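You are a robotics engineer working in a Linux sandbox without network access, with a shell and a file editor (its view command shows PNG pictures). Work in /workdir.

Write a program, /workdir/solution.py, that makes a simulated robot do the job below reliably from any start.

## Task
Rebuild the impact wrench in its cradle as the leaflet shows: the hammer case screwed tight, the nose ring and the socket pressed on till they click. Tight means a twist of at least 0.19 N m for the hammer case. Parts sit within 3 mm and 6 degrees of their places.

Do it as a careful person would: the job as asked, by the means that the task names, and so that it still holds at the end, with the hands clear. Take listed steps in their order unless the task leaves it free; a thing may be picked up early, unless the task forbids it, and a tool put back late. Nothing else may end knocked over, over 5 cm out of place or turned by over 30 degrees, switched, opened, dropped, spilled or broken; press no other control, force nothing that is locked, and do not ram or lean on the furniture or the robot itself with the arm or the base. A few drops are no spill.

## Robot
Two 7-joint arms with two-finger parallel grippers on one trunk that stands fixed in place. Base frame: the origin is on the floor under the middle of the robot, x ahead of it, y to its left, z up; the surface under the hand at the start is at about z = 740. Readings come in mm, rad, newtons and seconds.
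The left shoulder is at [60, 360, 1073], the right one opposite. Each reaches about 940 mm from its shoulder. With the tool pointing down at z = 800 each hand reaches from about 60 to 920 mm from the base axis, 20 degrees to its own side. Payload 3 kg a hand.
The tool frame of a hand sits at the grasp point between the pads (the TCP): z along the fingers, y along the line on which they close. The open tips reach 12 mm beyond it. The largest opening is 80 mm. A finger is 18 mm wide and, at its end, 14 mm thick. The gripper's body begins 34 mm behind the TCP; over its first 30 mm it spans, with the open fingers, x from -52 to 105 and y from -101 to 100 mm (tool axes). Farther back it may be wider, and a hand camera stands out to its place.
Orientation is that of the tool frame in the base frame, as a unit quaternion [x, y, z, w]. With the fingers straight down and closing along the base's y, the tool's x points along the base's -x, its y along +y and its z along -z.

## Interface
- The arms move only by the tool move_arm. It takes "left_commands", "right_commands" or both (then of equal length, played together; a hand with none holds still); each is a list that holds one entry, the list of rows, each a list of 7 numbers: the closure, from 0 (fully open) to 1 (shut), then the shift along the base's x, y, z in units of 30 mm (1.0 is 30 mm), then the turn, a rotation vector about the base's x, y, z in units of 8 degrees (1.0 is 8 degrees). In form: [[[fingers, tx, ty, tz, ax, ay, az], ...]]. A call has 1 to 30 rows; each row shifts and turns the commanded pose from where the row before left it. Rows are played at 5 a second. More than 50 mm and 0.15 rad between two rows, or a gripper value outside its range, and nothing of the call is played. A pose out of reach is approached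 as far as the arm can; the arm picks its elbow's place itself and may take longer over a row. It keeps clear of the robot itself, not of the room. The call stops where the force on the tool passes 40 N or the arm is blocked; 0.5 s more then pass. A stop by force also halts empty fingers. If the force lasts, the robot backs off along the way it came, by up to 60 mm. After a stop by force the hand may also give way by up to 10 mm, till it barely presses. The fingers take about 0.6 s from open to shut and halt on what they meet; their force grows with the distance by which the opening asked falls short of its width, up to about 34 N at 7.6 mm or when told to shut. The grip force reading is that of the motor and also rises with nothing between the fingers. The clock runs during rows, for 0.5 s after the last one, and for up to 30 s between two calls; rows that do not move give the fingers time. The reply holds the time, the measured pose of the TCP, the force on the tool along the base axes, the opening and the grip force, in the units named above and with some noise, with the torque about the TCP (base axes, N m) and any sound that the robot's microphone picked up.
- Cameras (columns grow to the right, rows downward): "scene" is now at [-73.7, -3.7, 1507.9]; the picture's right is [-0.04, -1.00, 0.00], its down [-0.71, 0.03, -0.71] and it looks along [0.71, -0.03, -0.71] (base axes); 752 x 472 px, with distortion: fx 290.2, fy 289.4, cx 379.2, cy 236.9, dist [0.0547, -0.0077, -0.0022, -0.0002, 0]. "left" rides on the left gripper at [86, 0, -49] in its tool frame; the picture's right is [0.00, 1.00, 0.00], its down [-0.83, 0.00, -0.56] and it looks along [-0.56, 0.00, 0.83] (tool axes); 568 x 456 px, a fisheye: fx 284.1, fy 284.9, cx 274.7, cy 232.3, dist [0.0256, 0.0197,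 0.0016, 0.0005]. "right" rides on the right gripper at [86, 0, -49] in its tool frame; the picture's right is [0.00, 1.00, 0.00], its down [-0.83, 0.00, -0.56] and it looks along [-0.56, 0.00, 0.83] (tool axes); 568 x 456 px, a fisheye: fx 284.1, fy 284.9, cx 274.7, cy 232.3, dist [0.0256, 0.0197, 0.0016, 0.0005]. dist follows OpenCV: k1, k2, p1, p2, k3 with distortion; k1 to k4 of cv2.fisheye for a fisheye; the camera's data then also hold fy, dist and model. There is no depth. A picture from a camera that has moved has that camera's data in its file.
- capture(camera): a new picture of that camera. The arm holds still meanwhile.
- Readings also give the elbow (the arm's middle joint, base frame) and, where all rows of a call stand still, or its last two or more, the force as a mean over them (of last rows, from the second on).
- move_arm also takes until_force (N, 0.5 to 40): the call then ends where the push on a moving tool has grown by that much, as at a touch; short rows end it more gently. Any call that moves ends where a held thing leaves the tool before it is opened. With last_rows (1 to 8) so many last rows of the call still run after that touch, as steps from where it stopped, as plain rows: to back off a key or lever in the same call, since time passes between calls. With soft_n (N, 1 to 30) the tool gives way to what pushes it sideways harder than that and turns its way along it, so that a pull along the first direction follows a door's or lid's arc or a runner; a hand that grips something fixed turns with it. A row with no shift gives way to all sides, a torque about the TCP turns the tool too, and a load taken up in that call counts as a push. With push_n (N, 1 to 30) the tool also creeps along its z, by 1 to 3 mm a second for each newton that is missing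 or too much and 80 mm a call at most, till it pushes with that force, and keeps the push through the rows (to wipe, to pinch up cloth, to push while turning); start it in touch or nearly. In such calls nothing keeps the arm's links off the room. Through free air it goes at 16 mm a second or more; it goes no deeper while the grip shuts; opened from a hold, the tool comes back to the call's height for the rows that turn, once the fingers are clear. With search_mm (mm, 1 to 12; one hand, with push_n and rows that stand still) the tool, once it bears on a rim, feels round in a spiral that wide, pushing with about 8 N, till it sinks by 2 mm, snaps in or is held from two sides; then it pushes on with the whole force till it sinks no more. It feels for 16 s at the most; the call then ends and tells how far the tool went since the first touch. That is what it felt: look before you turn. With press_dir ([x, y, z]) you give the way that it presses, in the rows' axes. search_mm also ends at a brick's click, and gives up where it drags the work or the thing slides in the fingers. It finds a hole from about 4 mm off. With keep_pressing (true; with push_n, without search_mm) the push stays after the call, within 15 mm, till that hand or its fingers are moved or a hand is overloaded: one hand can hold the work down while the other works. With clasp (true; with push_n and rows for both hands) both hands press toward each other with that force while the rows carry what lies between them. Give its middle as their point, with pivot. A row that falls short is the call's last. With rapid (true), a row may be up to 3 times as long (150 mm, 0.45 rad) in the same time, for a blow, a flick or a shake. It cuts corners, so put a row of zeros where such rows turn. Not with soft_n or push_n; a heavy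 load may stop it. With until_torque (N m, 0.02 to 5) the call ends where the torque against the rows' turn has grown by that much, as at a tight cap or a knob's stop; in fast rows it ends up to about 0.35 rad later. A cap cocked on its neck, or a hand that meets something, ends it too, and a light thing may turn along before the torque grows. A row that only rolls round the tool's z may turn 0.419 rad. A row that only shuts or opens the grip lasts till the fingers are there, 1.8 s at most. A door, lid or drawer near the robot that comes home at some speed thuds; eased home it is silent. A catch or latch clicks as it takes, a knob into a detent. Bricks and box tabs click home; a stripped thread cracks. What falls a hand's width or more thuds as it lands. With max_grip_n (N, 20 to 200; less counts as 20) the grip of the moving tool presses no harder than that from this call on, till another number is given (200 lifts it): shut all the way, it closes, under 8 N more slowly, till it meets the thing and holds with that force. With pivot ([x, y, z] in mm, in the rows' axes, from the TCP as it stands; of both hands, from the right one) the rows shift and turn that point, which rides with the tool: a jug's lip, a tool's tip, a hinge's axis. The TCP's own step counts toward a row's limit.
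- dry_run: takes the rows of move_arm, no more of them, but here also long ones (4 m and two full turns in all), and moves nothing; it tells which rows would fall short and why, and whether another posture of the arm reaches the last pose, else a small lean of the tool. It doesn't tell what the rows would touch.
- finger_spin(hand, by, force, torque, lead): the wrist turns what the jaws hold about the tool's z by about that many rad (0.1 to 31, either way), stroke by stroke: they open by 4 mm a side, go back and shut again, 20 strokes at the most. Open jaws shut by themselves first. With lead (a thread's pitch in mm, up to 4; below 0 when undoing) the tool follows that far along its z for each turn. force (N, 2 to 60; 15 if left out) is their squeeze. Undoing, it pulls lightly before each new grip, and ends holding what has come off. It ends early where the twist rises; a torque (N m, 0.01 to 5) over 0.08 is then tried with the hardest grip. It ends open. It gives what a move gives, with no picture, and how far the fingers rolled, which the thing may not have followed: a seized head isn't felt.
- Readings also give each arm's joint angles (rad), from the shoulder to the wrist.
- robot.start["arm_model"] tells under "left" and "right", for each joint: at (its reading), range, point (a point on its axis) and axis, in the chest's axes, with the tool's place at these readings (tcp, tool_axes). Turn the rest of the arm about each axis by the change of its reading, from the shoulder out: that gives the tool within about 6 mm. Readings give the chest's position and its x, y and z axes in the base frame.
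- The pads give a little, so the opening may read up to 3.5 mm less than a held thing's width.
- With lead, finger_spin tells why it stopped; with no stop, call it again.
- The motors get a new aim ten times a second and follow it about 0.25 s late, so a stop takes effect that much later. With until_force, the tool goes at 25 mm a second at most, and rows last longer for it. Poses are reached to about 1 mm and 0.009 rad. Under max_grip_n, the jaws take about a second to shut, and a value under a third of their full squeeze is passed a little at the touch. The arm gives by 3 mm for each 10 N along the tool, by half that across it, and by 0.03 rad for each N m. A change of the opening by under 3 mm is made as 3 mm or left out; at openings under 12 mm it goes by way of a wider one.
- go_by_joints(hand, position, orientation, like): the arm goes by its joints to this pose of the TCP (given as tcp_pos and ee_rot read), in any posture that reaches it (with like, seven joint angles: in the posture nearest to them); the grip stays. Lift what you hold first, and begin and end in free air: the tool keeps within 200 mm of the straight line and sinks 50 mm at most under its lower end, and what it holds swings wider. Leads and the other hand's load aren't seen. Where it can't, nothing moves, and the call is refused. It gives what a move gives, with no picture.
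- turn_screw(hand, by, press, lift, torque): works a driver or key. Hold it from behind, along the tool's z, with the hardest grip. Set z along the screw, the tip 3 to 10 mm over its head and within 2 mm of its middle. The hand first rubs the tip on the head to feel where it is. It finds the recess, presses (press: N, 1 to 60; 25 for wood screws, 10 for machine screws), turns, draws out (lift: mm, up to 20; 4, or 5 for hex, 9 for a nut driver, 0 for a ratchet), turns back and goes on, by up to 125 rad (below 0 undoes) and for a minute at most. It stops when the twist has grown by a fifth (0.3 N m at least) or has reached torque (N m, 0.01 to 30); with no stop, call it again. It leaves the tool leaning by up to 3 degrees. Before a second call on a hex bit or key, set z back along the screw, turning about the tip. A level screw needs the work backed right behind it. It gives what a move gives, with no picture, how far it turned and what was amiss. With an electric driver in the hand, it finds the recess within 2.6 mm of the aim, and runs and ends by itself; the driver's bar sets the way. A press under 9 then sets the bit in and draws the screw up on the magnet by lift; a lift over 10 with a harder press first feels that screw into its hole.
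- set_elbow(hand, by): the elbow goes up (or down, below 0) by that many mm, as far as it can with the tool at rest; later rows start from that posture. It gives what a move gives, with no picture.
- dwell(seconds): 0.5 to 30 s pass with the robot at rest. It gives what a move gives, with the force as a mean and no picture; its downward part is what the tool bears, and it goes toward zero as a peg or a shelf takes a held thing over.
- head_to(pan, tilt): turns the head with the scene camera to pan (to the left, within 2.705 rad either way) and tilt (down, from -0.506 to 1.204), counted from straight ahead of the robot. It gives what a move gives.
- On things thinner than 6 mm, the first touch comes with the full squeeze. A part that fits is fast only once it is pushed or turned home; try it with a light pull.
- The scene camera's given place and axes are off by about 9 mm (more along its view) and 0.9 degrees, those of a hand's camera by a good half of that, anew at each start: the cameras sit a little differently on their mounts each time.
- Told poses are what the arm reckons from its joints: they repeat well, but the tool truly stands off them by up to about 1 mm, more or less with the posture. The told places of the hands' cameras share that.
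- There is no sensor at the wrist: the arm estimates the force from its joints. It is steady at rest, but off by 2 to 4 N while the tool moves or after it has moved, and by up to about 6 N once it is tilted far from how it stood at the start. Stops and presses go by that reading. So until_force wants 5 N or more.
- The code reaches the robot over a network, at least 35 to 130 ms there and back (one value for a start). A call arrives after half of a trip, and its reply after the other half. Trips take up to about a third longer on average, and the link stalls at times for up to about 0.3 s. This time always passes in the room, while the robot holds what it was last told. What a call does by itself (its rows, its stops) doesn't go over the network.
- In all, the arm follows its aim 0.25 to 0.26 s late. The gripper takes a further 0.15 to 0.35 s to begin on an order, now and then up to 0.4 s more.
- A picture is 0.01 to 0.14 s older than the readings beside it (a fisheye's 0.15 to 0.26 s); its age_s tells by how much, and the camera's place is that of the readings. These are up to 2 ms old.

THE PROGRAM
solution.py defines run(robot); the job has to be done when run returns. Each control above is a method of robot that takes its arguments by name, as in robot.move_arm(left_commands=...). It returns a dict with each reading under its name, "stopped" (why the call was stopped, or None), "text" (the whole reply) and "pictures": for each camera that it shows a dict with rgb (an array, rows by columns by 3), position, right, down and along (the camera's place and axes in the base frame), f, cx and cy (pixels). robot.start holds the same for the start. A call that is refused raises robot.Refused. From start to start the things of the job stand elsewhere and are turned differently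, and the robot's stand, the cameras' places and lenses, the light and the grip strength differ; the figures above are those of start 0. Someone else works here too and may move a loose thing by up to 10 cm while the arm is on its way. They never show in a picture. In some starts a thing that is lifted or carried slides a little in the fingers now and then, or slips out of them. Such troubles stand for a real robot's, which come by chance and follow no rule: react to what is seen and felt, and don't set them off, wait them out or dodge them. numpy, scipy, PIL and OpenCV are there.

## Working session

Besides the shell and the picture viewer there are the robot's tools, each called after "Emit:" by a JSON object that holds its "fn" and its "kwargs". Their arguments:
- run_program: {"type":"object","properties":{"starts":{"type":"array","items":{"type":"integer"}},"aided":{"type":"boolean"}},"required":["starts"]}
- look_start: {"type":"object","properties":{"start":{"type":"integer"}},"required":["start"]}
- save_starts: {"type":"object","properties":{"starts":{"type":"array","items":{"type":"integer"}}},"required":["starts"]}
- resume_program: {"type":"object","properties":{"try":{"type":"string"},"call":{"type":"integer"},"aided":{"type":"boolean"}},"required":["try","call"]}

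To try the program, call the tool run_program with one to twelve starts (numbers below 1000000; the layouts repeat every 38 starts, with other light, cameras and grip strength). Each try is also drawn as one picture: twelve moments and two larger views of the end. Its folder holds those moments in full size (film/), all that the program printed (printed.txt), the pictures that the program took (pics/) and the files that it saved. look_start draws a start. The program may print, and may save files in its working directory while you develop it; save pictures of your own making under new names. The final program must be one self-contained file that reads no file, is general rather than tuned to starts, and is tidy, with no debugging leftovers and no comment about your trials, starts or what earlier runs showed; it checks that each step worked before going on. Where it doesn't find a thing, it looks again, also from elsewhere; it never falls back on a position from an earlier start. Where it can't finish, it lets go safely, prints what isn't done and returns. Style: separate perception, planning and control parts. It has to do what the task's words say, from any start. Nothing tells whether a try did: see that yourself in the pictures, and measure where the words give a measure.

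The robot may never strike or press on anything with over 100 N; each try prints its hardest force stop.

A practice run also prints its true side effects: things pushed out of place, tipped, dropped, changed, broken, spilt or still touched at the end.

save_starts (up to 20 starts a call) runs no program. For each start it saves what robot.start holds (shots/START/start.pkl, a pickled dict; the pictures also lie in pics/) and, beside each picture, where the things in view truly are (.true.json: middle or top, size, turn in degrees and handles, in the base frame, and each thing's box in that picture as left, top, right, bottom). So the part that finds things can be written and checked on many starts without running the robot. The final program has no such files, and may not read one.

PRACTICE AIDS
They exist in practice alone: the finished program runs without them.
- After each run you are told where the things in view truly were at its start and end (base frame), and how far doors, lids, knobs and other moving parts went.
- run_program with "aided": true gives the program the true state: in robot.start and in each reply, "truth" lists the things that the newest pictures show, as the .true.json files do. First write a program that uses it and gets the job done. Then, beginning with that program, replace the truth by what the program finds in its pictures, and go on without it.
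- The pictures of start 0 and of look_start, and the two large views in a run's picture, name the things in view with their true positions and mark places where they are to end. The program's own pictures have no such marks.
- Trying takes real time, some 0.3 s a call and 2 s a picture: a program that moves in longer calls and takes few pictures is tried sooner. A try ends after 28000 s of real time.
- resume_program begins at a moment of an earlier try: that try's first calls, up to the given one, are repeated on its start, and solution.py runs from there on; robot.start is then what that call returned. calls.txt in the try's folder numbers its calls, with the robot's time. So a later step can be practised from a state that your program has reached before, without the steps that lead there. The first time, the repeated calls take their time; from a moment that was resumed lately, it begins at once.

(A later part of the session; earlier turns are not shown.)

View /workdir/pics/a.png

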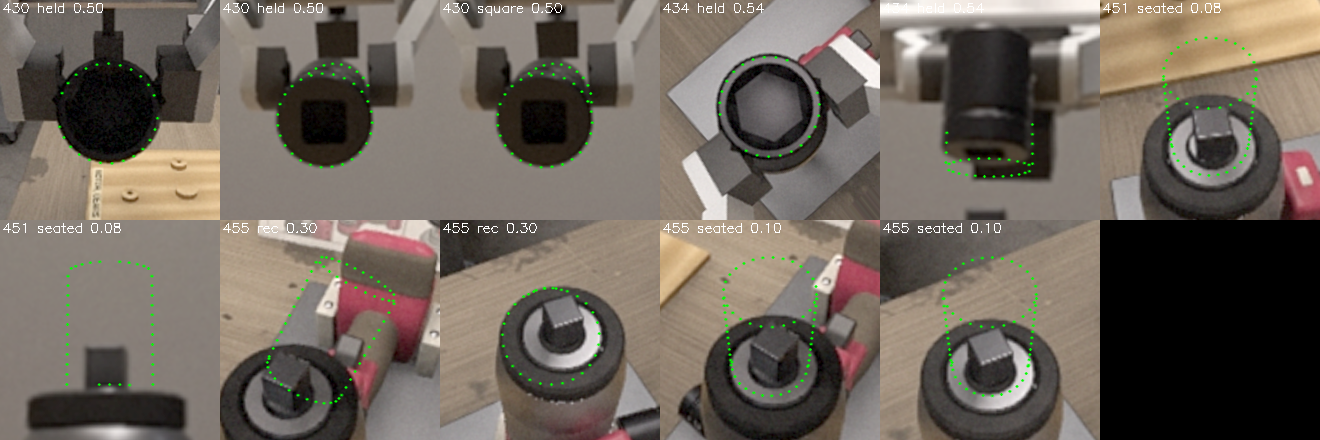

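```bash
cd /workdir && ls && wc -l src/*.py && cat src/75_job.py
```

```text
dev
pics
runs
shots
solution.py
src
src_bak3
src_bak4
src_bak5
src_bak6
src_bak7
start0
    14 src/00_head.py
   219 src/10_geometry.py
   175 src/20_models.py
   157 src/30_view.py
   145 src/35_calib.py
   171 src/40_search.py
   209 src/45_scene.py
   160 src/48_close.py
   136 src/49_bench.py
   200 src/50_space.py
   294 src/55_plan.py
   188 src/60_control.py
    85 src/70_survey.py
   421 src/75_job.py
  2574 total
# ======================================================================
# The job
# ======================================================================

CASE_PITCH, CASE_RISE, CASE_TORQUE = 1.5, 5.0, 0.3
PRESS_OPENINGS = {NOSE_RING: 37, SOCKET: 6}
NUDGES = [(0, 0, 0), (0, 0, 0), (0.9, 0, 0), (-0.9, 0, 0), (0, 0.9, 0), (0, -0.9, 0)]


class Job:
    """Takes the parts one after the other and builds them in."""

    def __init__(self, robot):
        readings = {key: value for key, value in robot.start.items() if key != "pictures"}
        self.arms = {side: Arm(robot, side, readings) for side in SIDES}
        self.robot, self.bench = robot, None
        self.worker, self.attempts, self.searches, self.work_in_doubt = self.arms["left"], 0, 0, False

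    @property
    def watcher(self):
        return self.other(self.worker)

    def other(self, arm):
        return next(other for other in self.arms.values() if other is not arm)

    # ---- getting about

    def relief(self, arm, more=(), but=None):
        return self.bench.relief(self.other(arm).hand + list(more), but)

    def go(self, arm, final, more=(), short=0.0):
        """Takes the tool over everything to a pose, or to that pose shifted by short, and brings it to rest."""
        relief, goal, arrived = self.relief(arm, more), final.shifted(short), False
        try:
            arrived = arm.travel(plan_route(arm, goal, final, relief))
        except Refusal:
            detour = open_air(arm, self.bench.housing)
            with suppress(Refusal):
                arrived = (arm.travel(plan_route(arm, detour, detour, relief) or straight_route(arm, detour, relief))
                           and arm.travel(plan_route(arm, goal, final, relief)))
        if not arrived:
            arm.check_load()
            self.bench.barred.append(final)
            raise Mishap(f"the {arm.side} hand did not get to where it was sent")

    def park(self, arm, bearing=0.0, more=()):
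        goal = station(arm, self.bench.housing, self.bench.relief(more), bearing)
        if np.linalg.norm(goal.p - arm.aim.p) > 5:
            arm.set_opening(80)
            self.go(arm, goal, more)

    def work_with(self, side, more=()):
        """Gives the work to one arm and takes the other out of its way."""
        self.worker = self.arms[side]
        self.park(self.watcher, more=more)
        return self.worker

    # ---- looking

    def close_views(self, thing):
        """Two pictures of a thing from close by."""
        arm, views = self.worker, []
        arm.set_opening(80)
        for tool in viewpoints(arm, thing, self.relief(arm, [thing.solid]), self.bench.screens(thing)):
            self.go(arm, tool, [thing.solid])
            views.append(arm.look())
        return views

    def work_views(self, thing):
        """Close views of the work, lined up with it, where the thing may be on top."""
        views = self.close_views(thing)
        for view in views:
            register(view, self.bench.work, [thing.solid])
        return views

    def twin_views(self, thing):
        """A view of the work from each hand, the worker's first, and how far that one was off."""
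        views = [self.worker.look(), self.watcher.look()]
        eye = views[0].eye
        for view in views:
            register(view, self.bench.work, self.worker.hand + [thing.solid])
        return views, views[0].eye - eye

    def search(self, side, aside):
        """Looks over one half of the bench anew, from places that lie aside of the survey's."""
        unseen = [(self.bench.next_part.shape, self.bench.homes(self.bench.next_part)[0].shifted(30 * UP))]
        arm, views = self.work_with(side, unseen), []
        arm.set_opening(80)
        for stop in SURVEY + CLOSE_SURVEY:
            with suppress(Mishap):
                self.go(arm, self.relief(arm, unseen).raised(survey_pose(side, self.bench.housing.p + aside, stop)), unseen)
            views.append(arm.look())
        self.bench.review(side, views)

    def seek(self, part):
        """One more search for a part that is not known to lie anywhere, each time from elsewhere."""
        self.searches += 1
        if self.searches > 2 * len(ASIDES):
            raise GiveUp(f"the {part.name} is not to be found")
        if self.searches == 2 and self.inspect_work(0.38):
            return
        arm = self.worker if self.searches == 1 else self.watcher
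        self.search(arm.side, ASIDES[(self.searches - 1) // 2])

    def inspect_work(self, least_score):
        """Tells whether a lost or badly set part lies on the work; if not, makes sure that the tallest part still stands."""
        part = self.bench.next_part
        expected = Thing(part, self.bench.homes(part)[0])
        self.work_with(self.worker.side, [expected.solid])
        views = self.work_views(Thing(part, expected.pose.shifted(10 * UP)))
        strays = [thing for thing in self.bench.loose if thing.part is part and self.bench.on_work(thing)]
        self.bench.loose = [thing for thing in self.bench.loose if thing not in strays]
        if part in self.bench.missing:
            seen = find_on_work(views, part, expected.pose, self.bench.screens(expected))
            if seen.score > least_score:
                self.bench.add(seen, expected.pose, part not in (CASE, NOSE_RING, SOCKET))
                return True
        self.bench.loose += strays
        self.bench.verify_stack(views)
        return False

    def locate(self, thing):
        """Corrects a loose thing's pose by close views, or else forgets it. Tells whether it is there."""
        self.work_with(self.bench.side_of(thing.middle))
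        views = self.close_views(thing)
        seen = recognise(views, thing, -7, 7, self.bench.screens(thing))
        if seen.score < max(0.36 - 0.03 * self.searches, 0.27):
            self.bench.loose.remove(thing)
            return False
        thing.pose, thing.score = (drive_end_first(views, seen) if thing.part is SOCKET else seen).pose, seen.score
        return True

    # ---- taking and putting down

    def reach_for(self, grasp):
        """Brings the open fingers round a thing, after a last look at it. Returns the thing as seen."""
        arm, thing = self.worker, Thing(grasp.thing.part, grasp.tool @ grasp.load.pose)
        arm.set_opening(grasp.opening)
        self.go(arm, grasp.tool, short=-HOVER * grasp.tool.axis)
        seen = refit([arm.look()], thing, self.bench.screens(grasp.thing), (2, 2, 0.03), (0.1, 0.1, 0.1))
        if seen.score < 0.25 or np.linalg.norm(seen.middle - thing.middle) > 2.5:
            raise Mishap(f"the {thing.part.name} has moved")
        tool = grasp.tool.shifted(seen.middle - thing.middle)
        arm.move(*[tool.shifted(-way * tool.axis) for way in (7, 4, 2, 1, 0)], pace=5, still=2, until_force=8)
        contact, planned = (pad_contact(seen.part, seen.pose.inv() @ pose) for pose in (arm.pose.shifted(tool.axis), tool))
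        if np.linalg.norm(arm.pose.p - tool.p) > 5 or contact < min(0.8 * planned, 6):
            arm.back_off(HOVER)
            raise Mishap(f"the fingers met something on their way to the {thing.part.name}")
        return seen

    def pick(self, grasp):
        """Takes a loose thing; a grasp that fails is not tried twice."""
        arm = self.worker
        try:
            seen = self.reach_for(grasp)
            held = arm.pose.inv() @ seen.pose
            pinch = held.inv().p[2] * UP
            arm.grip(Thing(seen.part, held.shifted((0, -held(pinch)[1], 0)), width=grasp.load.width))
        except Mishap:
            self.bench.barred.append(grasp.tool)
            raise
        self.bench.loose.remove(grasp.thing)
        self.searches = 0

    def put_down(self, choices):
        """Sets the load on the bench, in the first of the listed places that the hand can reach."""
        arm, load = self.worker, self.worker.load
        for homes in choices:
            setting = best_setting(arm, load, homes, self.relief(arm), 8)
            if setting:
                self.go(arm, setting.tool, short=20 * UP)
                arm.move(setting.tool.shifted((setting.fall - 1.5) * UP), pace=1.5, still=2, until_force=5)
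                self.bench.loose.append(at_rest(load.part, setting.home))
                return arm.let_go(HOVER)
        raise GiveUp(f"there is no place to put the {load.part.name} down")

    def relocate(self, thing):
        """Moves a thing to a place from which it is easier to build in. Tells whether there was a way."""
        arm = self.worker
        places = self.bench.waiting_places(arm, thing, self.relief(arm))
        plan = relocation(arm, thing, places, self.bench.homes(thing.part), self.relief(arm, but=thing))
        if plan:
            self.pick(plan.grasp)
            self.put_down([[plan.setting.home]])
        return bool(plan)

    def shove(self, thing):
        """Pushes a thing toward free room. Tells whether there was a way."""
        arm = self.worker
        shove = best_shove(arm, thing, self.relief(arm, but=thing))
        if shove:
            self.bench.barred.append(shove.tool)
            self.reach_for(shove)
            arm.move(arm.aim.shifted(shove.shift), pace=2, still=3, until_force=10)
            thing.pose = thing.pose.shifted(0.85 * (arm.pose.p - shove.tool.p) * (1, 1, 0))
            arm.move(arm.aim.shifted(-2 * unit(shove.shift)), still=2)
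            arm.back_off(HOVER)
        return bool(shove)

    def shift_aside(self, thing):
        """Moves a thing that cannot be built in as it lies, or else a neighbour that is in the way."""
        for mover in [thing] + self.bench.neighbours(thing):
            if (mover is thing or self.locate(mover)) and (self.relocate(mover) or self.shove(mover)):
                return
        raise Mishap(f"the {thing.part.name} cannot be taken as it lies")

    # ---- setting in

    def measure_load(self):
        """Finds how the load sits in the fingers, against the housing. Tells whether it has slid."""
        arm = self.worker
        arm.check_load()
        part, held = arm.load.part, arm.load.pose
        views, arm.drift = self.twin_views(Thing(part, arm.pose @ held))
        seen = fit_held(views, part, held, self.bench.work + arm.hand)
        if seen.score < 0.2:
            raise Mishap(f"the {part.name} is not seen in the fingers")
        arm.load = Thing(part, views[0].tool.inv() @ seen.pose)
        return np.linalg.norm(arm.load.pose(part.shape.skin) - held(part.shape.skin), axis=1).max() > 3.5

    def line_up(self, setting):
        """Brings the load over its place until it is seen to sit still. Returns the setting that then fits."""
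        arm, part = self.worker, self.worker.load.part

        def best_of(homes):
            return best_setting(arm, arm.load, homes, self.relief(arm), part.fall + 1.5)

        in_place = setting is not None
        for _ in range(4):
            setting = setting or best_of(self.bench.homes(part))
            if setting is None:
                break
            if not in_place:
                self.go(arm, setting.tool, short=(self.bench.entry(part, setting.home) + 16) * UP)
            slid, in_place = self.measure_load(), False
            setting = best_of([setting.home])
            if setting and not slid:
                return setting
        raise Mishap(f"the {part.name} cannot be set in as it is held")

    def set_in(self):
        """Lowers the load until it is in its place and lets it go. Returns its home."""
        arm, part, setting = self.worker, self.worker.load.part, None
        for nudge in NUDGES:
            setting = self.line_up(setting)
            tool = setting.tool.shifted(-arm.drift)
            above = tool.shifted((max(self.bench.entry(part, setting.home), setting.fall) + 4) * UP + nudge)
            arm.settle(above)
            arm.sink(arm.aim.p[2] - tool.p[2] - setting.fall + 1.5, 6)
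            arm.check_load()
            if arm.pose.p[2] - tool.p[2] < max(part.fall, setting.fall) + 1:
                arm.let_go(HOVER)
                return setting.home
            arm.move(above.shifted(2 * UP), pace=4, still=4)
        raise Mishap(f"the {part.name} does not go into its place")

    def look_at_part(self, part, home):
        """A part that was let go at its home, as the hands see it; from closer by if in doubt."""
        expected = Thing(part, home)
        views, _ = self.twin_views(expected)
        seen = fit_seated(views, part, home, self.bench.work + self.worker.hand)
        if seen.score < 0.36 or not is_home(seen, home):
            seen = find_on_work(self.work_views(expected), part, home, self.bench.screens(expected))
        if seen.score < 0.3:
            raise Mishap(f"the {part.name} is not seen in its place")
        if part is PLANET:
            self.bench.follow_carrier(views, seen)
        return seen

    # ---- fastening

    def turn_case(self, home, angle):
        """Turns the case from above. Tells whether it has stopped at the full twist and stays so."""
        arm, opening, start = self.worker, CASE.waist[0] + 10, home.shifted(CASE_RISE * UP)
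        tool = from_above(arm, start(CASE.holds[0] * UP), self.relief(arm), opening)
        arm.set_opening(opening)
        self.go(arm, tool, [(CASE.shape, start)], 35 * UP)
        arm.move(tool, pace=5, still=2, until_force=8)
        tight = False
        for _ in range(5 if angle > 0 else 1):
            tight = tight or arm.spin(angle, CASE_TORQUE, CASE_PITCH)
        arm.open_to(opening)
        arm.back_off(HOVER)
        return tight

    def screw_on(self, home):
        """Screws the case tight; if it jams askew, turns it back and starts anew."""
        for _ in range(3):
            tight, seen = self.turn_case(home, 20), self.look_at_part(CASE, home)
            if is_home(seen, home) == tight:
                return seen, tight
            if tight:
                self.turn_case(home, -7)
        raise GiveUp("the hammer case does not screw on tight")

    def press_on(self, part, home):
        """Presses a part down with the fingertips. Tells whether it has clicked."""
        arm, opening, room = self.worker, PRESS_OPENINGS[part], part.fall + 6
        tool = from_above(arm, home((part.shape.height + FINGERTIP) * UP), self.relief(arm), opening)
        arm.set_opening(opening)
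        for depth in (14, 22, 26):
            if not arm.heard_click:
                self.go(arm, tool, [(part.shape, home.shifted(part.fall * UP))], room * UP)
                arm.sink(room + depth, 33)
                arm.move(tool.shifted(HOVER * UP), pace=10, still=4)
        return arm.heard_click

    def find_square_drive(self):
        """Measures how the anvil's square drive stands, now that the case is on."""
        anvil, ring = self.bench.latest(ANVIL.name), self.bench.latest(NOSE_RING.name)
        self.work_with(self.worker.side)
        views = self.work_views(Thing(NOSE_RING, ring.pose.shifted(10 * UP)))
        seen = fit_square(views, anvil, [thing.solid for thing in self.bench.stack[-2:]])
        if seen.score > 0.25:
            anvil.pose = seen.pose

    def find_square_hole(self):
        """Shows the held socket's underside to the other hand, to learn how its square hole is turned."""
        arm, watcher = self.worker, self.watcher
        holding, watching = showing(arm, arm.load.pose, self.bench.housing, self.relief(arm))
        aside = watching.shifted(60 * watcher.outward)
        self.go(arm, holding)
        watcher.move(aside, watching, still=4)
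        views = [arm.look(), watcher.look(), watcher.look()]
        watcher.move(aside)
        self.park(watcher)
        arm.check_load()
        seen = fit_held(views[:2], SOCKET, arm.load.pose, arm.hand[:1])
        angle, clear = square_turn(views[1:], seen)
        arm.load = Thing(SOCKET, views[0].tool.inv() @ seen.pose @ Pose(turn(UP, angle)))
        if clear < 0.15:
            raise Mishap("the socket's square hole is not seen")

    # ---- the whole

    def build_in(self, thing):
        """One attempt to bring a loose thing into its place."""
        part = thing.part
        if part is SOCKET:
            self.find_square_drive()
        if not self.locate(thing):
            return
        arm, relief = self.worker, self.relief(self.worker, but=thing)
        plan = best_plan(arm, grasps(arm, thing, relief), self.bench.homes(part), relief, part.fall)
        if plan is None:
            return self.shift_aside(thing)
        self.park(self.watcher, watching_bearing(self.watcher, plan))
        self.pick(plan.grasp)
        if part is SOCKET:
            self.find_square_hole()
        home = self.set_in()
        if part is CASE:
            seen, fast = self.screw_on(home)
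        else:
            fast = part not in PRESS_OPENINGS or self.press_on(part, home)
            seen = self.look_at_part(part, home)
        if not self.bench.add(seen, home, fast):
            raise Mishap(f"the {part.name} does not sit right")

    def free_hand(self):
        arm = self.worker
        if arm.load:
            thing = Thing(arm.load.part, Pose(tool_axes()) @ arm.load.pose)
            self.put_down(self.bench.waiting_places(arm, thing, self.relief(arm)))

    def advance(self):
        """Does the next thing that is due: tidying after a mishap, a search or an attempt."""
        self.free_hand()
        part = self.bench.next_part
        thing = max((thing for thing in self.bench.loose if thing.part is part), key=self.bench.on_work, default=None)
        if self.work_in_doubt:
            self.work_in_doubt = False
            self.inspect_work(0.42)
        elif thing and self.attempts % 6 == 5:
            self.search(self.bench.side_of(thing.middle), ASIDES[self.attempts // 6 % len(ASIDES)])
        elif thing:
            self.build_in(thing)
        else:
            self.seek(part)

    def finish(self):
        """Works until all parts are built in."""
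        self.bench = survey(list(self.arms.values()), self.robot.start["pictures"])
        most = 0
        while len(self.bench.stack) < len(STEPS):
            try:
                self.advance()
            except Mishap as mishap:
                print(f"Trying again: {mishap}.")
                self.work_in_doubt |= np.linalg.norm((self.worker.pose.p - self.bench.housing.p)[:2]) < 70
            self.attempts += 1
            if len(self.bench.stack) > most:
                most, self.attempts, self.searches = len(self.bench.stack), 0, 0
                self.bench.barred.clear()
            elif self.attempts > 28:
                raise GiveUp(f"the {self.bench.next_part.name} could not be built in")

    def clear_hands(self):
        """Puts down what is held and takes both hands away from the work."""
        if self.bench is None:
            return
        with suppress(Mishap, GiveUp):
            self.free_hand()
        with suppress(Mishap):
            if self.worker.load:
                self.worker.sink(self.worker.pose.p[2] - TABLE, 5)
                self.worker.let_go(HOVER)
        for arm in (self.watcher, self.worker):
            with suppress(Mishap):
                self.park(arm)


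def run(robot):
    job = Job(robot)
    try:
        job.finish()
        print("The wrench is rebuilt.")
    except GiveUp as reason:
        undone = STEPS[len(job.bench.stack):] if job.bench else STEPS
        print(f"Stopping: {reason}. Not built in: {', '.join(part.name for part in undone)}.")
    job.clear_hands()
```

```bash
cd /workdir && cat src/60_control.py src/70_survey.py && cat dev/cfg.sh dev/wrap.py
```

```text
# ======================================================================
# Control
# ======================================================================

class Mishap(Exception):
    """Something did not go as planned, but the step may be tried anew."""


class Refusal(Mishap):
    """A move could not even be begun."""


class GiveUp(Exception):
    """The job cannot be finished."""


class Arm(Linkage):
    """One arm with its gripper and camera. Poses are in the bench's frame, offset from the arm's own."""

    def __init__(self, robot, side, readings):
        super().__init__(side, readings["arm_model"][side], readings["chest position"])
        self.robot, self.readings = robot, readings
        self.mount, self.table_tone = NOMINAL_MOUNT, np.zeros(3)
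        self.offset, self.bias, self.told_shift = np.zeros((3, 3))
        self.asked_opening, self.load, self.drift, self.heard_click = 80.0, None, np.zeros(3), False
        self.aim = self.pose

    def read(self, name):
        return self.readings[f"{self.side}_{name}"]

    @property
    def pose(self):
        turned = Rotation.from_quat(self.read("ee_rot")).as_matrix()
        return Pose(turned, self.read("tcp_pos") + self.bias + self.offset)

    @property
    def posture(self):
        return np.array(self.read("joint angles"))

    @property
    def opening(self):
        return float(self.read("gripper_width"))

    @property
    def hand(self):
        """The gripper as solids."""
        return [(fingers(round(self.opening)), self.pose), (PALM, self.pose)]

    @property
    def riders(self):
        """Points all over the hand and its load, in the tool's frame."""
        front = self.load.pose(self.load.part.shape.coarse_skin) if self.load else fingers(round(self.asked_opening)).skin
        return np.vstack([PALM.coarse_skin, fingers(round(self.opening)).skin, front])

    @property
    def clearance(self):
        return 18 if self.load else 12

    def shift_frame(self, by, views):
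        self.offset, self.aim = self.offset + by, self.aim.shifted(by)
        for view in views:
            view.shift(by)

    def align_readings(self, views):
        """Makes the readings of the tool and the told places of its camera agree."""
        told_shift, bias = reading_errors(views)
        for view in views:
            view.shift(view.tool.R @ (self.told_shift - told_shift))
        self.aim, self.bias, self.told_shift = self.aim.shifted(bias - self.bias), bias, told_shift

    def call(self, control, **arguments):
        try:
            return getattr(self.robot, control)(**arguments)
        except self.robot.Refused as refusal:
            raise Refusal(f"the robot refused a call ({refusal})") from refusal

    def rows(self, path, pace=45.0, still=0):
        """The rows that lead from the present aim through these poses, pace mm a row at most."""
        rows, start, closure = [], self.aim, 1 - self.asked_opening / 80
        for goal in path:
            shift, spin = goal.p - start.p, Rotation.from_matrix(goal.R @ start.R.T).as_rotvec()
            n = int(np.ceil(max(np.linalg.norm(shift) / pace, np.linalg.norm(spin) / min(0.14, pace / 100), 1e-6)))
            rows += [[closure, *(shift / 30 / n), *(spin / np.radians(8) / n)]] * n
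            start = goal
        return [[float(x) for x in row] for row in rows + [[closure, 0, 0, 0, 0, 0, 0]] * still]

    def note(self, reply, aim=None):
        """Takes in a reply and tells whether the tool got to the aim, which is kept close to the reading."""
        self.readings.update({key: value for key, value in reply.items() if key != "pictures"})
        self.heard_click |= any(sound in str(reply.get("heard")) for sound in ("snap", "click"))
        self.aim = pose = self.pose
        if aim is None or reply["stopped"]:
            return False
        short, askew = aim.p - pose.p, Rotation.from_matrix(aim.R @ pose.R.T).magnitude()
        self.aim = Pose(aim.R if askew < 0.007 else pose.R, pose.p + np.clip(short, -0.6, 0.6))
        return np.linalg.norm(short) < 6 and askew < 0.04

    def move(self, *path, pace=45.0, still=0, **options):
        """Goes through the poses. True if the tool arrived without a stop."""
        rows = self.rows(path, pace, still)
        for first in range(0, len(rows), 30):
            reply = self.call("move_arm", **{f"{self.side}_commands": [rows[first:first + 30]]}, **options)
            if reply["stopped"]:
                break
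        return self.note(reply, path[-1] if path else self.aim)

    def travel(self, route):
        """Follows a route and comes to rest. True if the tool arrived."""
        if route is None:
            raise Refusal("there is no way")
        if not route.stops:
            return self.move(*route.path, still=4)
        top, goal = route.path
        return self.move(top, still=1) and all(self.swing_to(*stop) for stop in route.stops) and self.move(goal, still=4)

    def swing_to(self, goal, posture):
        reply = self.call("go_by_joints", hand=self.side, position=(goal.p - self.bias - self.offset).tolist(),
                          orientation=Rotation.from_matrix(goal.R).as_quat().tolist(), like=posture.tolist())
        return self.note(reply, goal)

    def settle(self, goal, pace=6.0):
        """Goes to a pose close by as exactly as the arm can."""
        for leeway in (0.65, 0.8, np.inf):
            arrived = self.move(goal, pace=pace, still=3)
            if not arrived or np.abs(goal.p - self.pose.p)[:2].max() < leeway:
                return arrived
            self.aim = Pose(self.aim.R, self.pose.p)

    def sink(self, depth, force):
        """Goes slowly straight down, until the push has grown by the force."""
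        self.move(self.aim.shifted(-depth * UP), pace=1.3, still=2, until_force=force)

    def back_off(self, way):
        self.move(self.aim.shifted(-way * self.aim.axis), pace=10, still=4)

    def set_opening(self, width):
        """Sets the opening that the next rows ask for."""
        self.asked_opening = float(np.clip(width, 0, 80))

    def open_to(self, width):
        self.set_opening(width)
        self.move(still=4)

    def grip(self, load):
        """Shuts the fingers on a thing, whose pose is given in the tool's frame."""
        self.load, self.heard_click = load, False
        self.set_opening(load.width - load.part.squeeze)
        if not self.move(still=4):
            self.move(self.aim.shifted(0.8 * UP), still=4)
        self.check_load()

    def check_load(self):
        if self.load and not -5 < self.opening - self.load.width < 2:
            name, self.load = self.load.part.name, None
            self.open_to(min(self.opening + 10, 80))
            raise Mishap(f"the fingers do not hold the {name}")

    def let_go(self, way):
        self.open_to(self.load.width + 6)
        self.load = None
        self.back_off(way)

    def spin(self, angle, torque, pitch):
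        """Screws what stands between the fingers. True if it bears the torque and hardly turns any more."""
        reply = self.call("finger_spin", hand=self.side, by=angle, force=15, torque=torque if angle > 0 else 2 * torque,
                          lead=float(np.copysign(pitch, angle)))
        self.note(reply)
        self.set_opening(self.opening)
        return "rose to the torque" in str(reply["stopped"]) and abs(reply["fingers rolled"]) < 1

    def look(self):
        view = View(self.call("capture", camera=self.side)["pictures"][self.side], self.opening, self.mount)
        view.table_tone, view.misfit = self.table_tone, view.tool.p - self.read("tcp_pos")
        view.shift(self.offset - view.tool.R @ self.told_shift)
        return view


def move_together(arms, goals, still=0):
    """Moves the arms at once."""
    count = max(len(arm.rows([goal])) for arm, goal in zip(arms, goals)) + still
    rows = [arm.rows([goal], still=count - len(arm.rows([goal]))) for arm, goal in zip(arms, goals)]
    for first in range(0, count, 30):
        reply = arms[0].call("move_arm", **{f"{arm.side}_commands": [own[first:first + 30]]
                                            for arm, own in zip(arms, rows)})
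        if reply["stopped"]:
            break
    for arm, goal in zip(arms, goals):
        arm.note(reply, goal)
# ======================================================================
# The first look round
# ======================================================================

# Camera places for the survey of the left half: yaw, lean, x and y from the bore, and the opening.
SURVEY = [(0, 0, -175, 135, 10), (0, 0, -175, 400, 80), (-90, 0, -105, 500, 45), (-90, 0, -25, 330, 80),
          (-90, 0, 95, 480, 10), (-70, 10, 125, 300, 45), (0, 15, 35, 400, 80), (0, 20, 75, 135, 80),
          (50, 0, 25, 150, 45), (70, 0, -115, 150, 80)]
CLOSE_SURVEY = [(0, 0, -150, 60, 80), (-60, 0, -20, 170, 80)]
ASIDES = [(0, 0, 0), (-30, 25, 0), (20, -20, -15)]


def survey_pose(side, bore, stop):
    yaw, lean, x, y, _ = stop
    return camera_at((bore[0] + x, bore[1] + y * SIDES[side], TABLE + 230), yaw * SIDES[side], lean)


def find_wrench(arms, pictures):
    """Roughly the middle of the red wrench, from the first pictures or else from other places."""
    red = red_middle([View(pictures[arm.side], 80, NOMINAL_MOUNT) for arm in arms])
    for x, y in ((480, 170), (640, 200), (480, 380)):
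        if red is None:
            move_together(arms, [camera_at((x, y * SIDES[arm.side], TABLE + 330)) for arm in arms], still=5)
            red = red_middle([arm.look() for arm in arms])
    if red is None:
        raise GiveUp("the wrench is not to be found")
    return red


def take_survey(arms, bore):
    """For each side, the pictures from the survey's places."""
    views = {arm.side: [] for arm in arms}
    for stop in SURVEY:
        for arm in arms:
            arm.set_opening(stop[-1])
        move_together(arms, [survey_pose(arm.side, bore, stop) for arm in arms], still=5)
        for arm in arms:
            views[arm.side].append(arm.look())
    return views


def adjust_arm(arm, views, red):
    """Learns the arm's camera and the table from its views. Returns the housing as this arm sees it."""
    x, y = int(red[0]), sorted(int(red[1]) + SIDES[arm.side] * dy for dy in (-50, 550))
    arm.align_readings(views)
    found = calibrate(views, (x - 250, x + 230, *y), TABLE)
    if found is None:
        raise Mishap(f"the {arm.side} camera could not be calibrated")
    arm.mount, table = found
    arm.shift_frame((TABLE - table) * UP, views)
    arm.table_tone = Chart(views, (x - 240, x + 160, *y), TABLE).table_tone()
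    for view in views:
        view.table_tone = arm.table_tone
    housing = find_housing(views, red)
    if housing.score < 0.25:
        raise Mishap(f"the {arm.side} camera does not show the housing")
    return housing.pose


def map_bench(arms, views, red):
    """Finds the housing, the boards, the leaflet and the parts, in one frame for both arms."""
    seen = [adjust_arm(arm, views[arm.side], red) for arm in arms]
    housing = Pose(turn(UP, np.mean([pose.yaw for pose in seen])), np.mean([pose.p for pose in seen], 0))
    if np.linalg.norm(seen[0].p - seen[1].p) > 6:
        raise Mishap("the two hands see the housing in different places")
    for arm, pose in zip(arms, seen):
        arm.shift_frame((housing.p - pose.p) * (1, 1, 0), views[arm.side])
    charts = {side: half_chart(views[side], housing, side) for side in SIDES}
    boards = {side: find_board(views[side], charts[side], BOARDS[side]).pose for side in SIDES}
    bench = Bench(housing, boards, find_leaflet(list(charts.values()), housing))
    first_hammer_part = STEPS.index(SEAT)
    bench.explore("left", views["left"], STEPS[:first_hammer_part], False)
    bench.explore("right", views["right"], STEPS[first_hammer_part:], False)
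    return bench


def survey(arms, pictures):
    """The bench, looked over again from a little aside if the pictures do not tell enough."""
    red = find_wrench(arms, pictures)
    for aside in ASIDES:
        try:
            return map_bench(arms, take_survey(arms, red - RED_FROM_BORE * level(0) + aside), red)
        except Mishap as mishap:
            print(f"Looking again: {mishap}.")
    raise GiveUp("the bench could not be made out")
#!/bin/bash
# cfg.sh [RUN CALL] [UNTIL]: set up resume (or a whole run) and build
cd /workdir
if [ -n "$2" ]; then d=runs/$1; [ -d $d ] || d=$(ls -d runs/$1* | tail -1); printf '{"state":"/workdir/%s/s%04d.pkl","call":%d,"until":%d}' $d $2 $2 ${3:-99} > dev/cfg.json; else echo "{\"until\":${1:-99}}" > dev/cfg.json; fi
python3 dev/build.py dev/wrap.py $X; python3 dev/lint.py | head; cat dev/cfg.json; date


# ---------------------------------------------------------------- development wrapper
import os,sys,json,pickle,time,traceback
np.set_printoptions(precision=2,suppress=True,linewidth=170)
CFG=json.load(open('/workdir/dev/cfg.json')) if os.path.exists('/workdir/dev/cfg.json') else {}
LOG=open('log.txt','w',buffering=1); T0=time.time()
import builtins
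def log(*a,**k): builtins.print(*a,file=LOG,**k)
BY={p.name:p for p in STEPS}
def pp(P): return f'{P.p} t{P.tilt:.1f}@{heading(P.axis):.0f} y{P.yaw:.1f}'
class Proxy:
    def __init__(s,r): s._r=r; s.n=CFG.get('call',0); s.start=r.start; s.Refused=r.Refused; s.truth={}
    def __getattr__(s,name):
        f=getattr(s._r,name)
        def g(**k):
            rep=f(**k); s.n+=1
            for t in rep.get('truth') or []: s.truth[t['name'],len([1 for x in rep['truth'][:rep['truth'].index(t)] if x['name']==t['name']])]=t
            if name!='capture':
                h=k.get('hand') or ('left' if 'left_commands' in k else 'right'); rows=len(k.get(h+'_commands',[[]])[0])
                o={a:b for a,b in k.items() if not a.endswith('commands') and a not in('hand','like','position','orientation')}
                extra={a:b for a,b in rep.items() if not a.startswith(('left','right','chest','head')) and a not in('clock','text','pictures','truth') and not a.startswith(('stopped','hardest','stops so'))}
                if name=='dry_run': log(f'   #{s.n} dry',rep['text'][:300])
                else: log(f"   #{s.n} {name[:6]} {h[0]}{rows} {o or ''} {np.array(rep[h+'_tcp_pos'])} F{np.array(rep[h+'_contact_force'])} w{rep[h+'_gripper_width']} E{rep[h+'_elbow'][1]:.0f},{rep[h+'_elbow'][2]:.0f} q{rep[h+'_joint angles'][4]:.1f},{rep[h+'_joint angles'][5]:.1f}",(rep['stopped'] or '').replace('the force on the tool changed by as much as was asked; the commanded pose now lies on the row\'s line, as far along as the tool got','touch'),extra or '')
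                if name not in('move_arm','dry_run','go_by_joints') or k.get('until_force',0)>20: log('      ',rep['text'].split('head pan')[-1][:400].replace('\n',' | '))
            return rep
        return g
def tile(v,c,s,pts=None,n=280,gamma=.65):
    c=np.array(c,float); z=unit(c-v.eye); x=unit(np.cross(z,UP)); y=np.cross(z,x)
    a=np.linspace(-s,s,n); uv=v.project(c+a[None,:,None]*x+a[:,None,None]*y)
    im=(255*(sample(v.rgb,uv,cv2.INTER_CUBIC)[...,::-1]/255.)**gamma).astype(np.uint8).copy()
    for P,col in zip(pts or [],((0,255,0),(0,255,255))):
        d=P-v.eye; d=d*(np.linalg.norm(c-v.eye)/(d@z))[:,None]; q=(np.c_[d@x,d@y]/s+1)/2*(n-1)
        for p in q: cv2.circle(im,(int(p[0]*8),int(p[1]*8)),6,col,-1,cv2.LINE_AA,3)
    return im
TILES=[]; JOB=None
def pack(v): return dict(rgb=cv2.imencode('.png',v.rgb)[1],focal=v.focal,centre=v.centre,dist=v.dist,tool=(v.tool.R,v.tool.p),camera=(v.camera.R,v.camera.p),opening=v.opening,table_tone=v.table_tone)
def names(solids):
    key={id(p.shape):p.name for p in STEPS}; key.update({id(HOUSING):'HOUSING',id(HANDLE):'HANDLE',id(BASE_PLATE):'BASE_PLATE',id(PALM):'PALM',id(BOARDS['left']):'left',id(BOARDS['right']):'right',id(LEAFLET):'LEAFLET'})
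    return [(key.get(id(s)) or float(2*s.boxes[3,0,1]-14),p.R,p.p) for s,p in solids]
def record(tag,views,t,screens,**more):
    n=JOB.robot.n; log(f'  {tag} {t.part.name[:7]} {pp(t.pose)} s{t.score:.2f}')
    pickle.dump(dict(views=[pack(v) for v in views],part=t.part.name,pose=(t.pose.R,t.pose.p),screens=names(screens),score=t.score,**more),open(f'v{n:04d}_{tag}.pkl','wb'))
    for v in views:
        im=tile(v,t.middle,t.part.shape.radius*1.15+8,[visible_edges(v,t.part.shape,t.pose,3.,screens)[0]],n=220)
        cv2.putText(im,f'{n} {tag} {t.score:.2f}',(2,12),0,.45,(255,255,255),1); cv2.imwrite(f't{n:04d}_{tag}_{views.index(v)}.png',im)
def hook(name,after):
    f=globals()[name]
    def g(*a,**k):
        t=time.time(); r=f(*a,**k); g.time+=time.time()-t; after(r,*a,**k); return r
    g.time=0; globals()[name]=g
def caller(): return sys._getframe(3).f_code.co_name
hook('recognise',lambda r,v,t,a,b,sc:record('rec',v,r,sc,prior=(t.pose.R,t.pose.p)))
hook('refit',lambda r,v,t,sc,*a,**k:caller() in('recognise','fit_seated','review','<genexpr>','square_turn') or record(caller()[:7],v,r,sc,prior=(t.pose.R,t.pose.p)))
hook('fit_seated',lambda r,v,part,home,sc:(record('seated',v,r,sc,prior=(home.R,home.p)),log('     off',r.pose.p-home.p)))
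def _held(r,v,part,held,sc):
    record('held',v,r,sc,held=(held.R,held.p)); e=v[0].tool@held
    log('     slid',(r.middle-e(part.shape.middle))@v[0].tool.R,np.degrees(Rotation.from_matrix(r.pose.R@e.R.T).as_rotvec())@v[0].tool.R)
hook('fit_held',_held)
_reg=register
def register(v,*a):
    e=v.eye; s=_reg(v,*a); log(f'     reg {v.eye-e} s{s:.2f}'); return s
hook('best_shove',lambda r,*a:log('  shove',r and (r.tool.p,r.opening,r.shift)))
hook('best_plan',lambda r,arm,*a:log('  plan',r and f'cost {r.cost:.1f} grasp {r.grasp.tool.p} lean {lean_of(r.grasp.tool):.0f} yaw {arm.wrist_turn(r.grasp.tool)[0]:.0f} home {pp(r.setting.home)} fall {r.setting.fall:.1f}'))
hook('find_parts',lambda r,*a,**k:[log('  found',t.part.name,t.middle.round(),f't{t.pose.tilt:.0f} s{t.score:.2f}') for t in r])
hook('square_turn',lambda r,v,p:(record('square',v[:1],p,[]),log('  square',np.array(r))))
hook('fit_square',lambda r,v,a,sc:record('drive',v,r,sc,prior=(a.pose.R,a.pose.p)))
hook('groove_strength',lambda r,*a:log(f'  groove {r:.3f}'))
hook('plan_route',lambda r,a,g,f,rel:r is None and log('  NO ROUTE',a.posture,pp(a.aim),pp(f),a.best_posture(f,rel)) or r and r.stops and log('  swing',a.posture,'>',r.stops[-1][1]))
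hook('find_board',lambda r,*a:log('  board',pp(r.pose),f's{r.score:.2f}'))
hook('reading_errors',lambda r,*a:log('  readings',*r))
hook('find_housing',lambda r,*a:log('  housing',pp(r.pose),r.score))
_M=Mishap.__init__
def _init(s,*a): Exception.__init__(s,*a); log('  MISHAP',*a)
Mishap.__init__=_init
def save(job):
    b=job.bench; P=lambda p:(p.R,p.p); T=lambda L:[(t.part.name,t.pose.R,t.pose.p,t.score) for t in L]
    pickle.dump(dict(housing=P(b.housing),boards=[P(p) for _,p in b.grounds[:2]],leaflet=P(b.fixtures[2][1]),loose=T(b.loose),stack=T(b.stack),
        bare={k:(c.points[0,0],m) for k,(c,m) in b.bare.items()},
        arms={k:dict(mount=P(a.mount),aim=P(a.aim),offset=a.offset,bias=a.bias,told_shift=a.told_shift,asked_opening=a.asked_opening,table_tone=a.table_tone) for k,a in job.arms.items()},
        worker=job.worker.side,searches=job.searches,attempts=job.attempts,doubt=job.work_in_doubt,barred=[P(p) for p in b.barred],
        readings={k:v for k,v in job.arms['left'].readings.items() if k.startswith(('left','right'))}),open(f's{job.robot.n:04d}.pkl','wb'))
def restore(job,f):
    d=pickle.load(open(f,'rb')); T=lambda L:[Thing(BY[n],Pose(R,p),s) for n,R,p,s in L]
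    b=job.bench=Bench(Pose(*d['housing']),{h:Pose(*p) for h,p in zip(SIDES,d['boards'])},Pose(*d['leaflet'])); b.loose=T(d['loose']); b.stack=T(d['stack'])
    for k,(c0,m) in d['bare'].items():
        c=Chart.__new__(Chart); c.points=c0+2.*np.dstack([*np.indices(m.shape),0*m]); c.count=m; b.bare[k]=c,m
    job.arms['left'].readings.update(d['readings'])
    for k,a in job.arms.items():
        a.__dict__.update(d['arms'][k]); a.mount=Pose(*a.mount); a.aim=Pose(*a.aim)
        if 'closure' in d['arms'][k]: a.asked_opening=80*(1-a.closure)
    job.worker=job.arms[d.get('worker','left')]; job.searches=d.get('searches',0); job.attempts=d.get('attempts',0); job.work_in_doubt=d.get('doubt',False); b.barred+=[Pose(*p) for p in d.get('barred',[])]
    return b
class Halt(BaseException): pass
_adv=Job.advance
def advance(job):
    if not job.worker.load: save(job)
    log(f'STEP {len(job.bench.stack)} {job.bench.next_part.name} call {job.robot.n} t={time.time()-T0:.0f}s cpu={time.process_time():.0f}'+' DOUBT'*bool(job.work_in_doubt))
    if len(job.bench.stack)>=CFG.get('until',99): raise Halt
    return _adv(job)
Job.advance=advance
_mb=map_bench
def map_bench(arms,views,red):
    b=_mb(arms,views,red); pickle.dump({k:[pack(v) for v in V] for k,V in views.items()},open('views.pkl','wb')); return b
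_rv=Bench.review
def review(b,side,views):
    pickle.dump({side:[pack(v) for v in views]},open(f'views{JOB.robot.n:04d}.pkl','wb')); log('  SEARCH',side,[p.name for p in b.missing]); return _rv(b,side,views)
Bench.review=review
_Job=Job.__init__
def _j(job,robot):
    global JOB; JOB=job; _Job(job,robot)
Job.__init__=_j
if 'state' in CFG: survey=lambda *a:restore(JOB,CFG['state'])
_run=run; _print=builtins.print
def print(*a):
    log('PRINT',*a)
    if not a[0].startswith('Trying'): _print(a[0][:150])
def run(robot):
    p=Proxy(robot)
    try: _run(p)
    except Halt: pass
    except Exception: log(*traceback.format_exc().split('\n')[-7:],sep='\n'); print(traceback.format_exc()[-120:])
    log(f'END call {p.n} t={time.time()-T0:.0f}s cpu={time.process_time():.0f}')
    if JOB.bench: log('stack',*[f'\n {t.part.name} {t.middle} t{t.pose.tilt:.1f}' for t in JOB.bench.stack])
```

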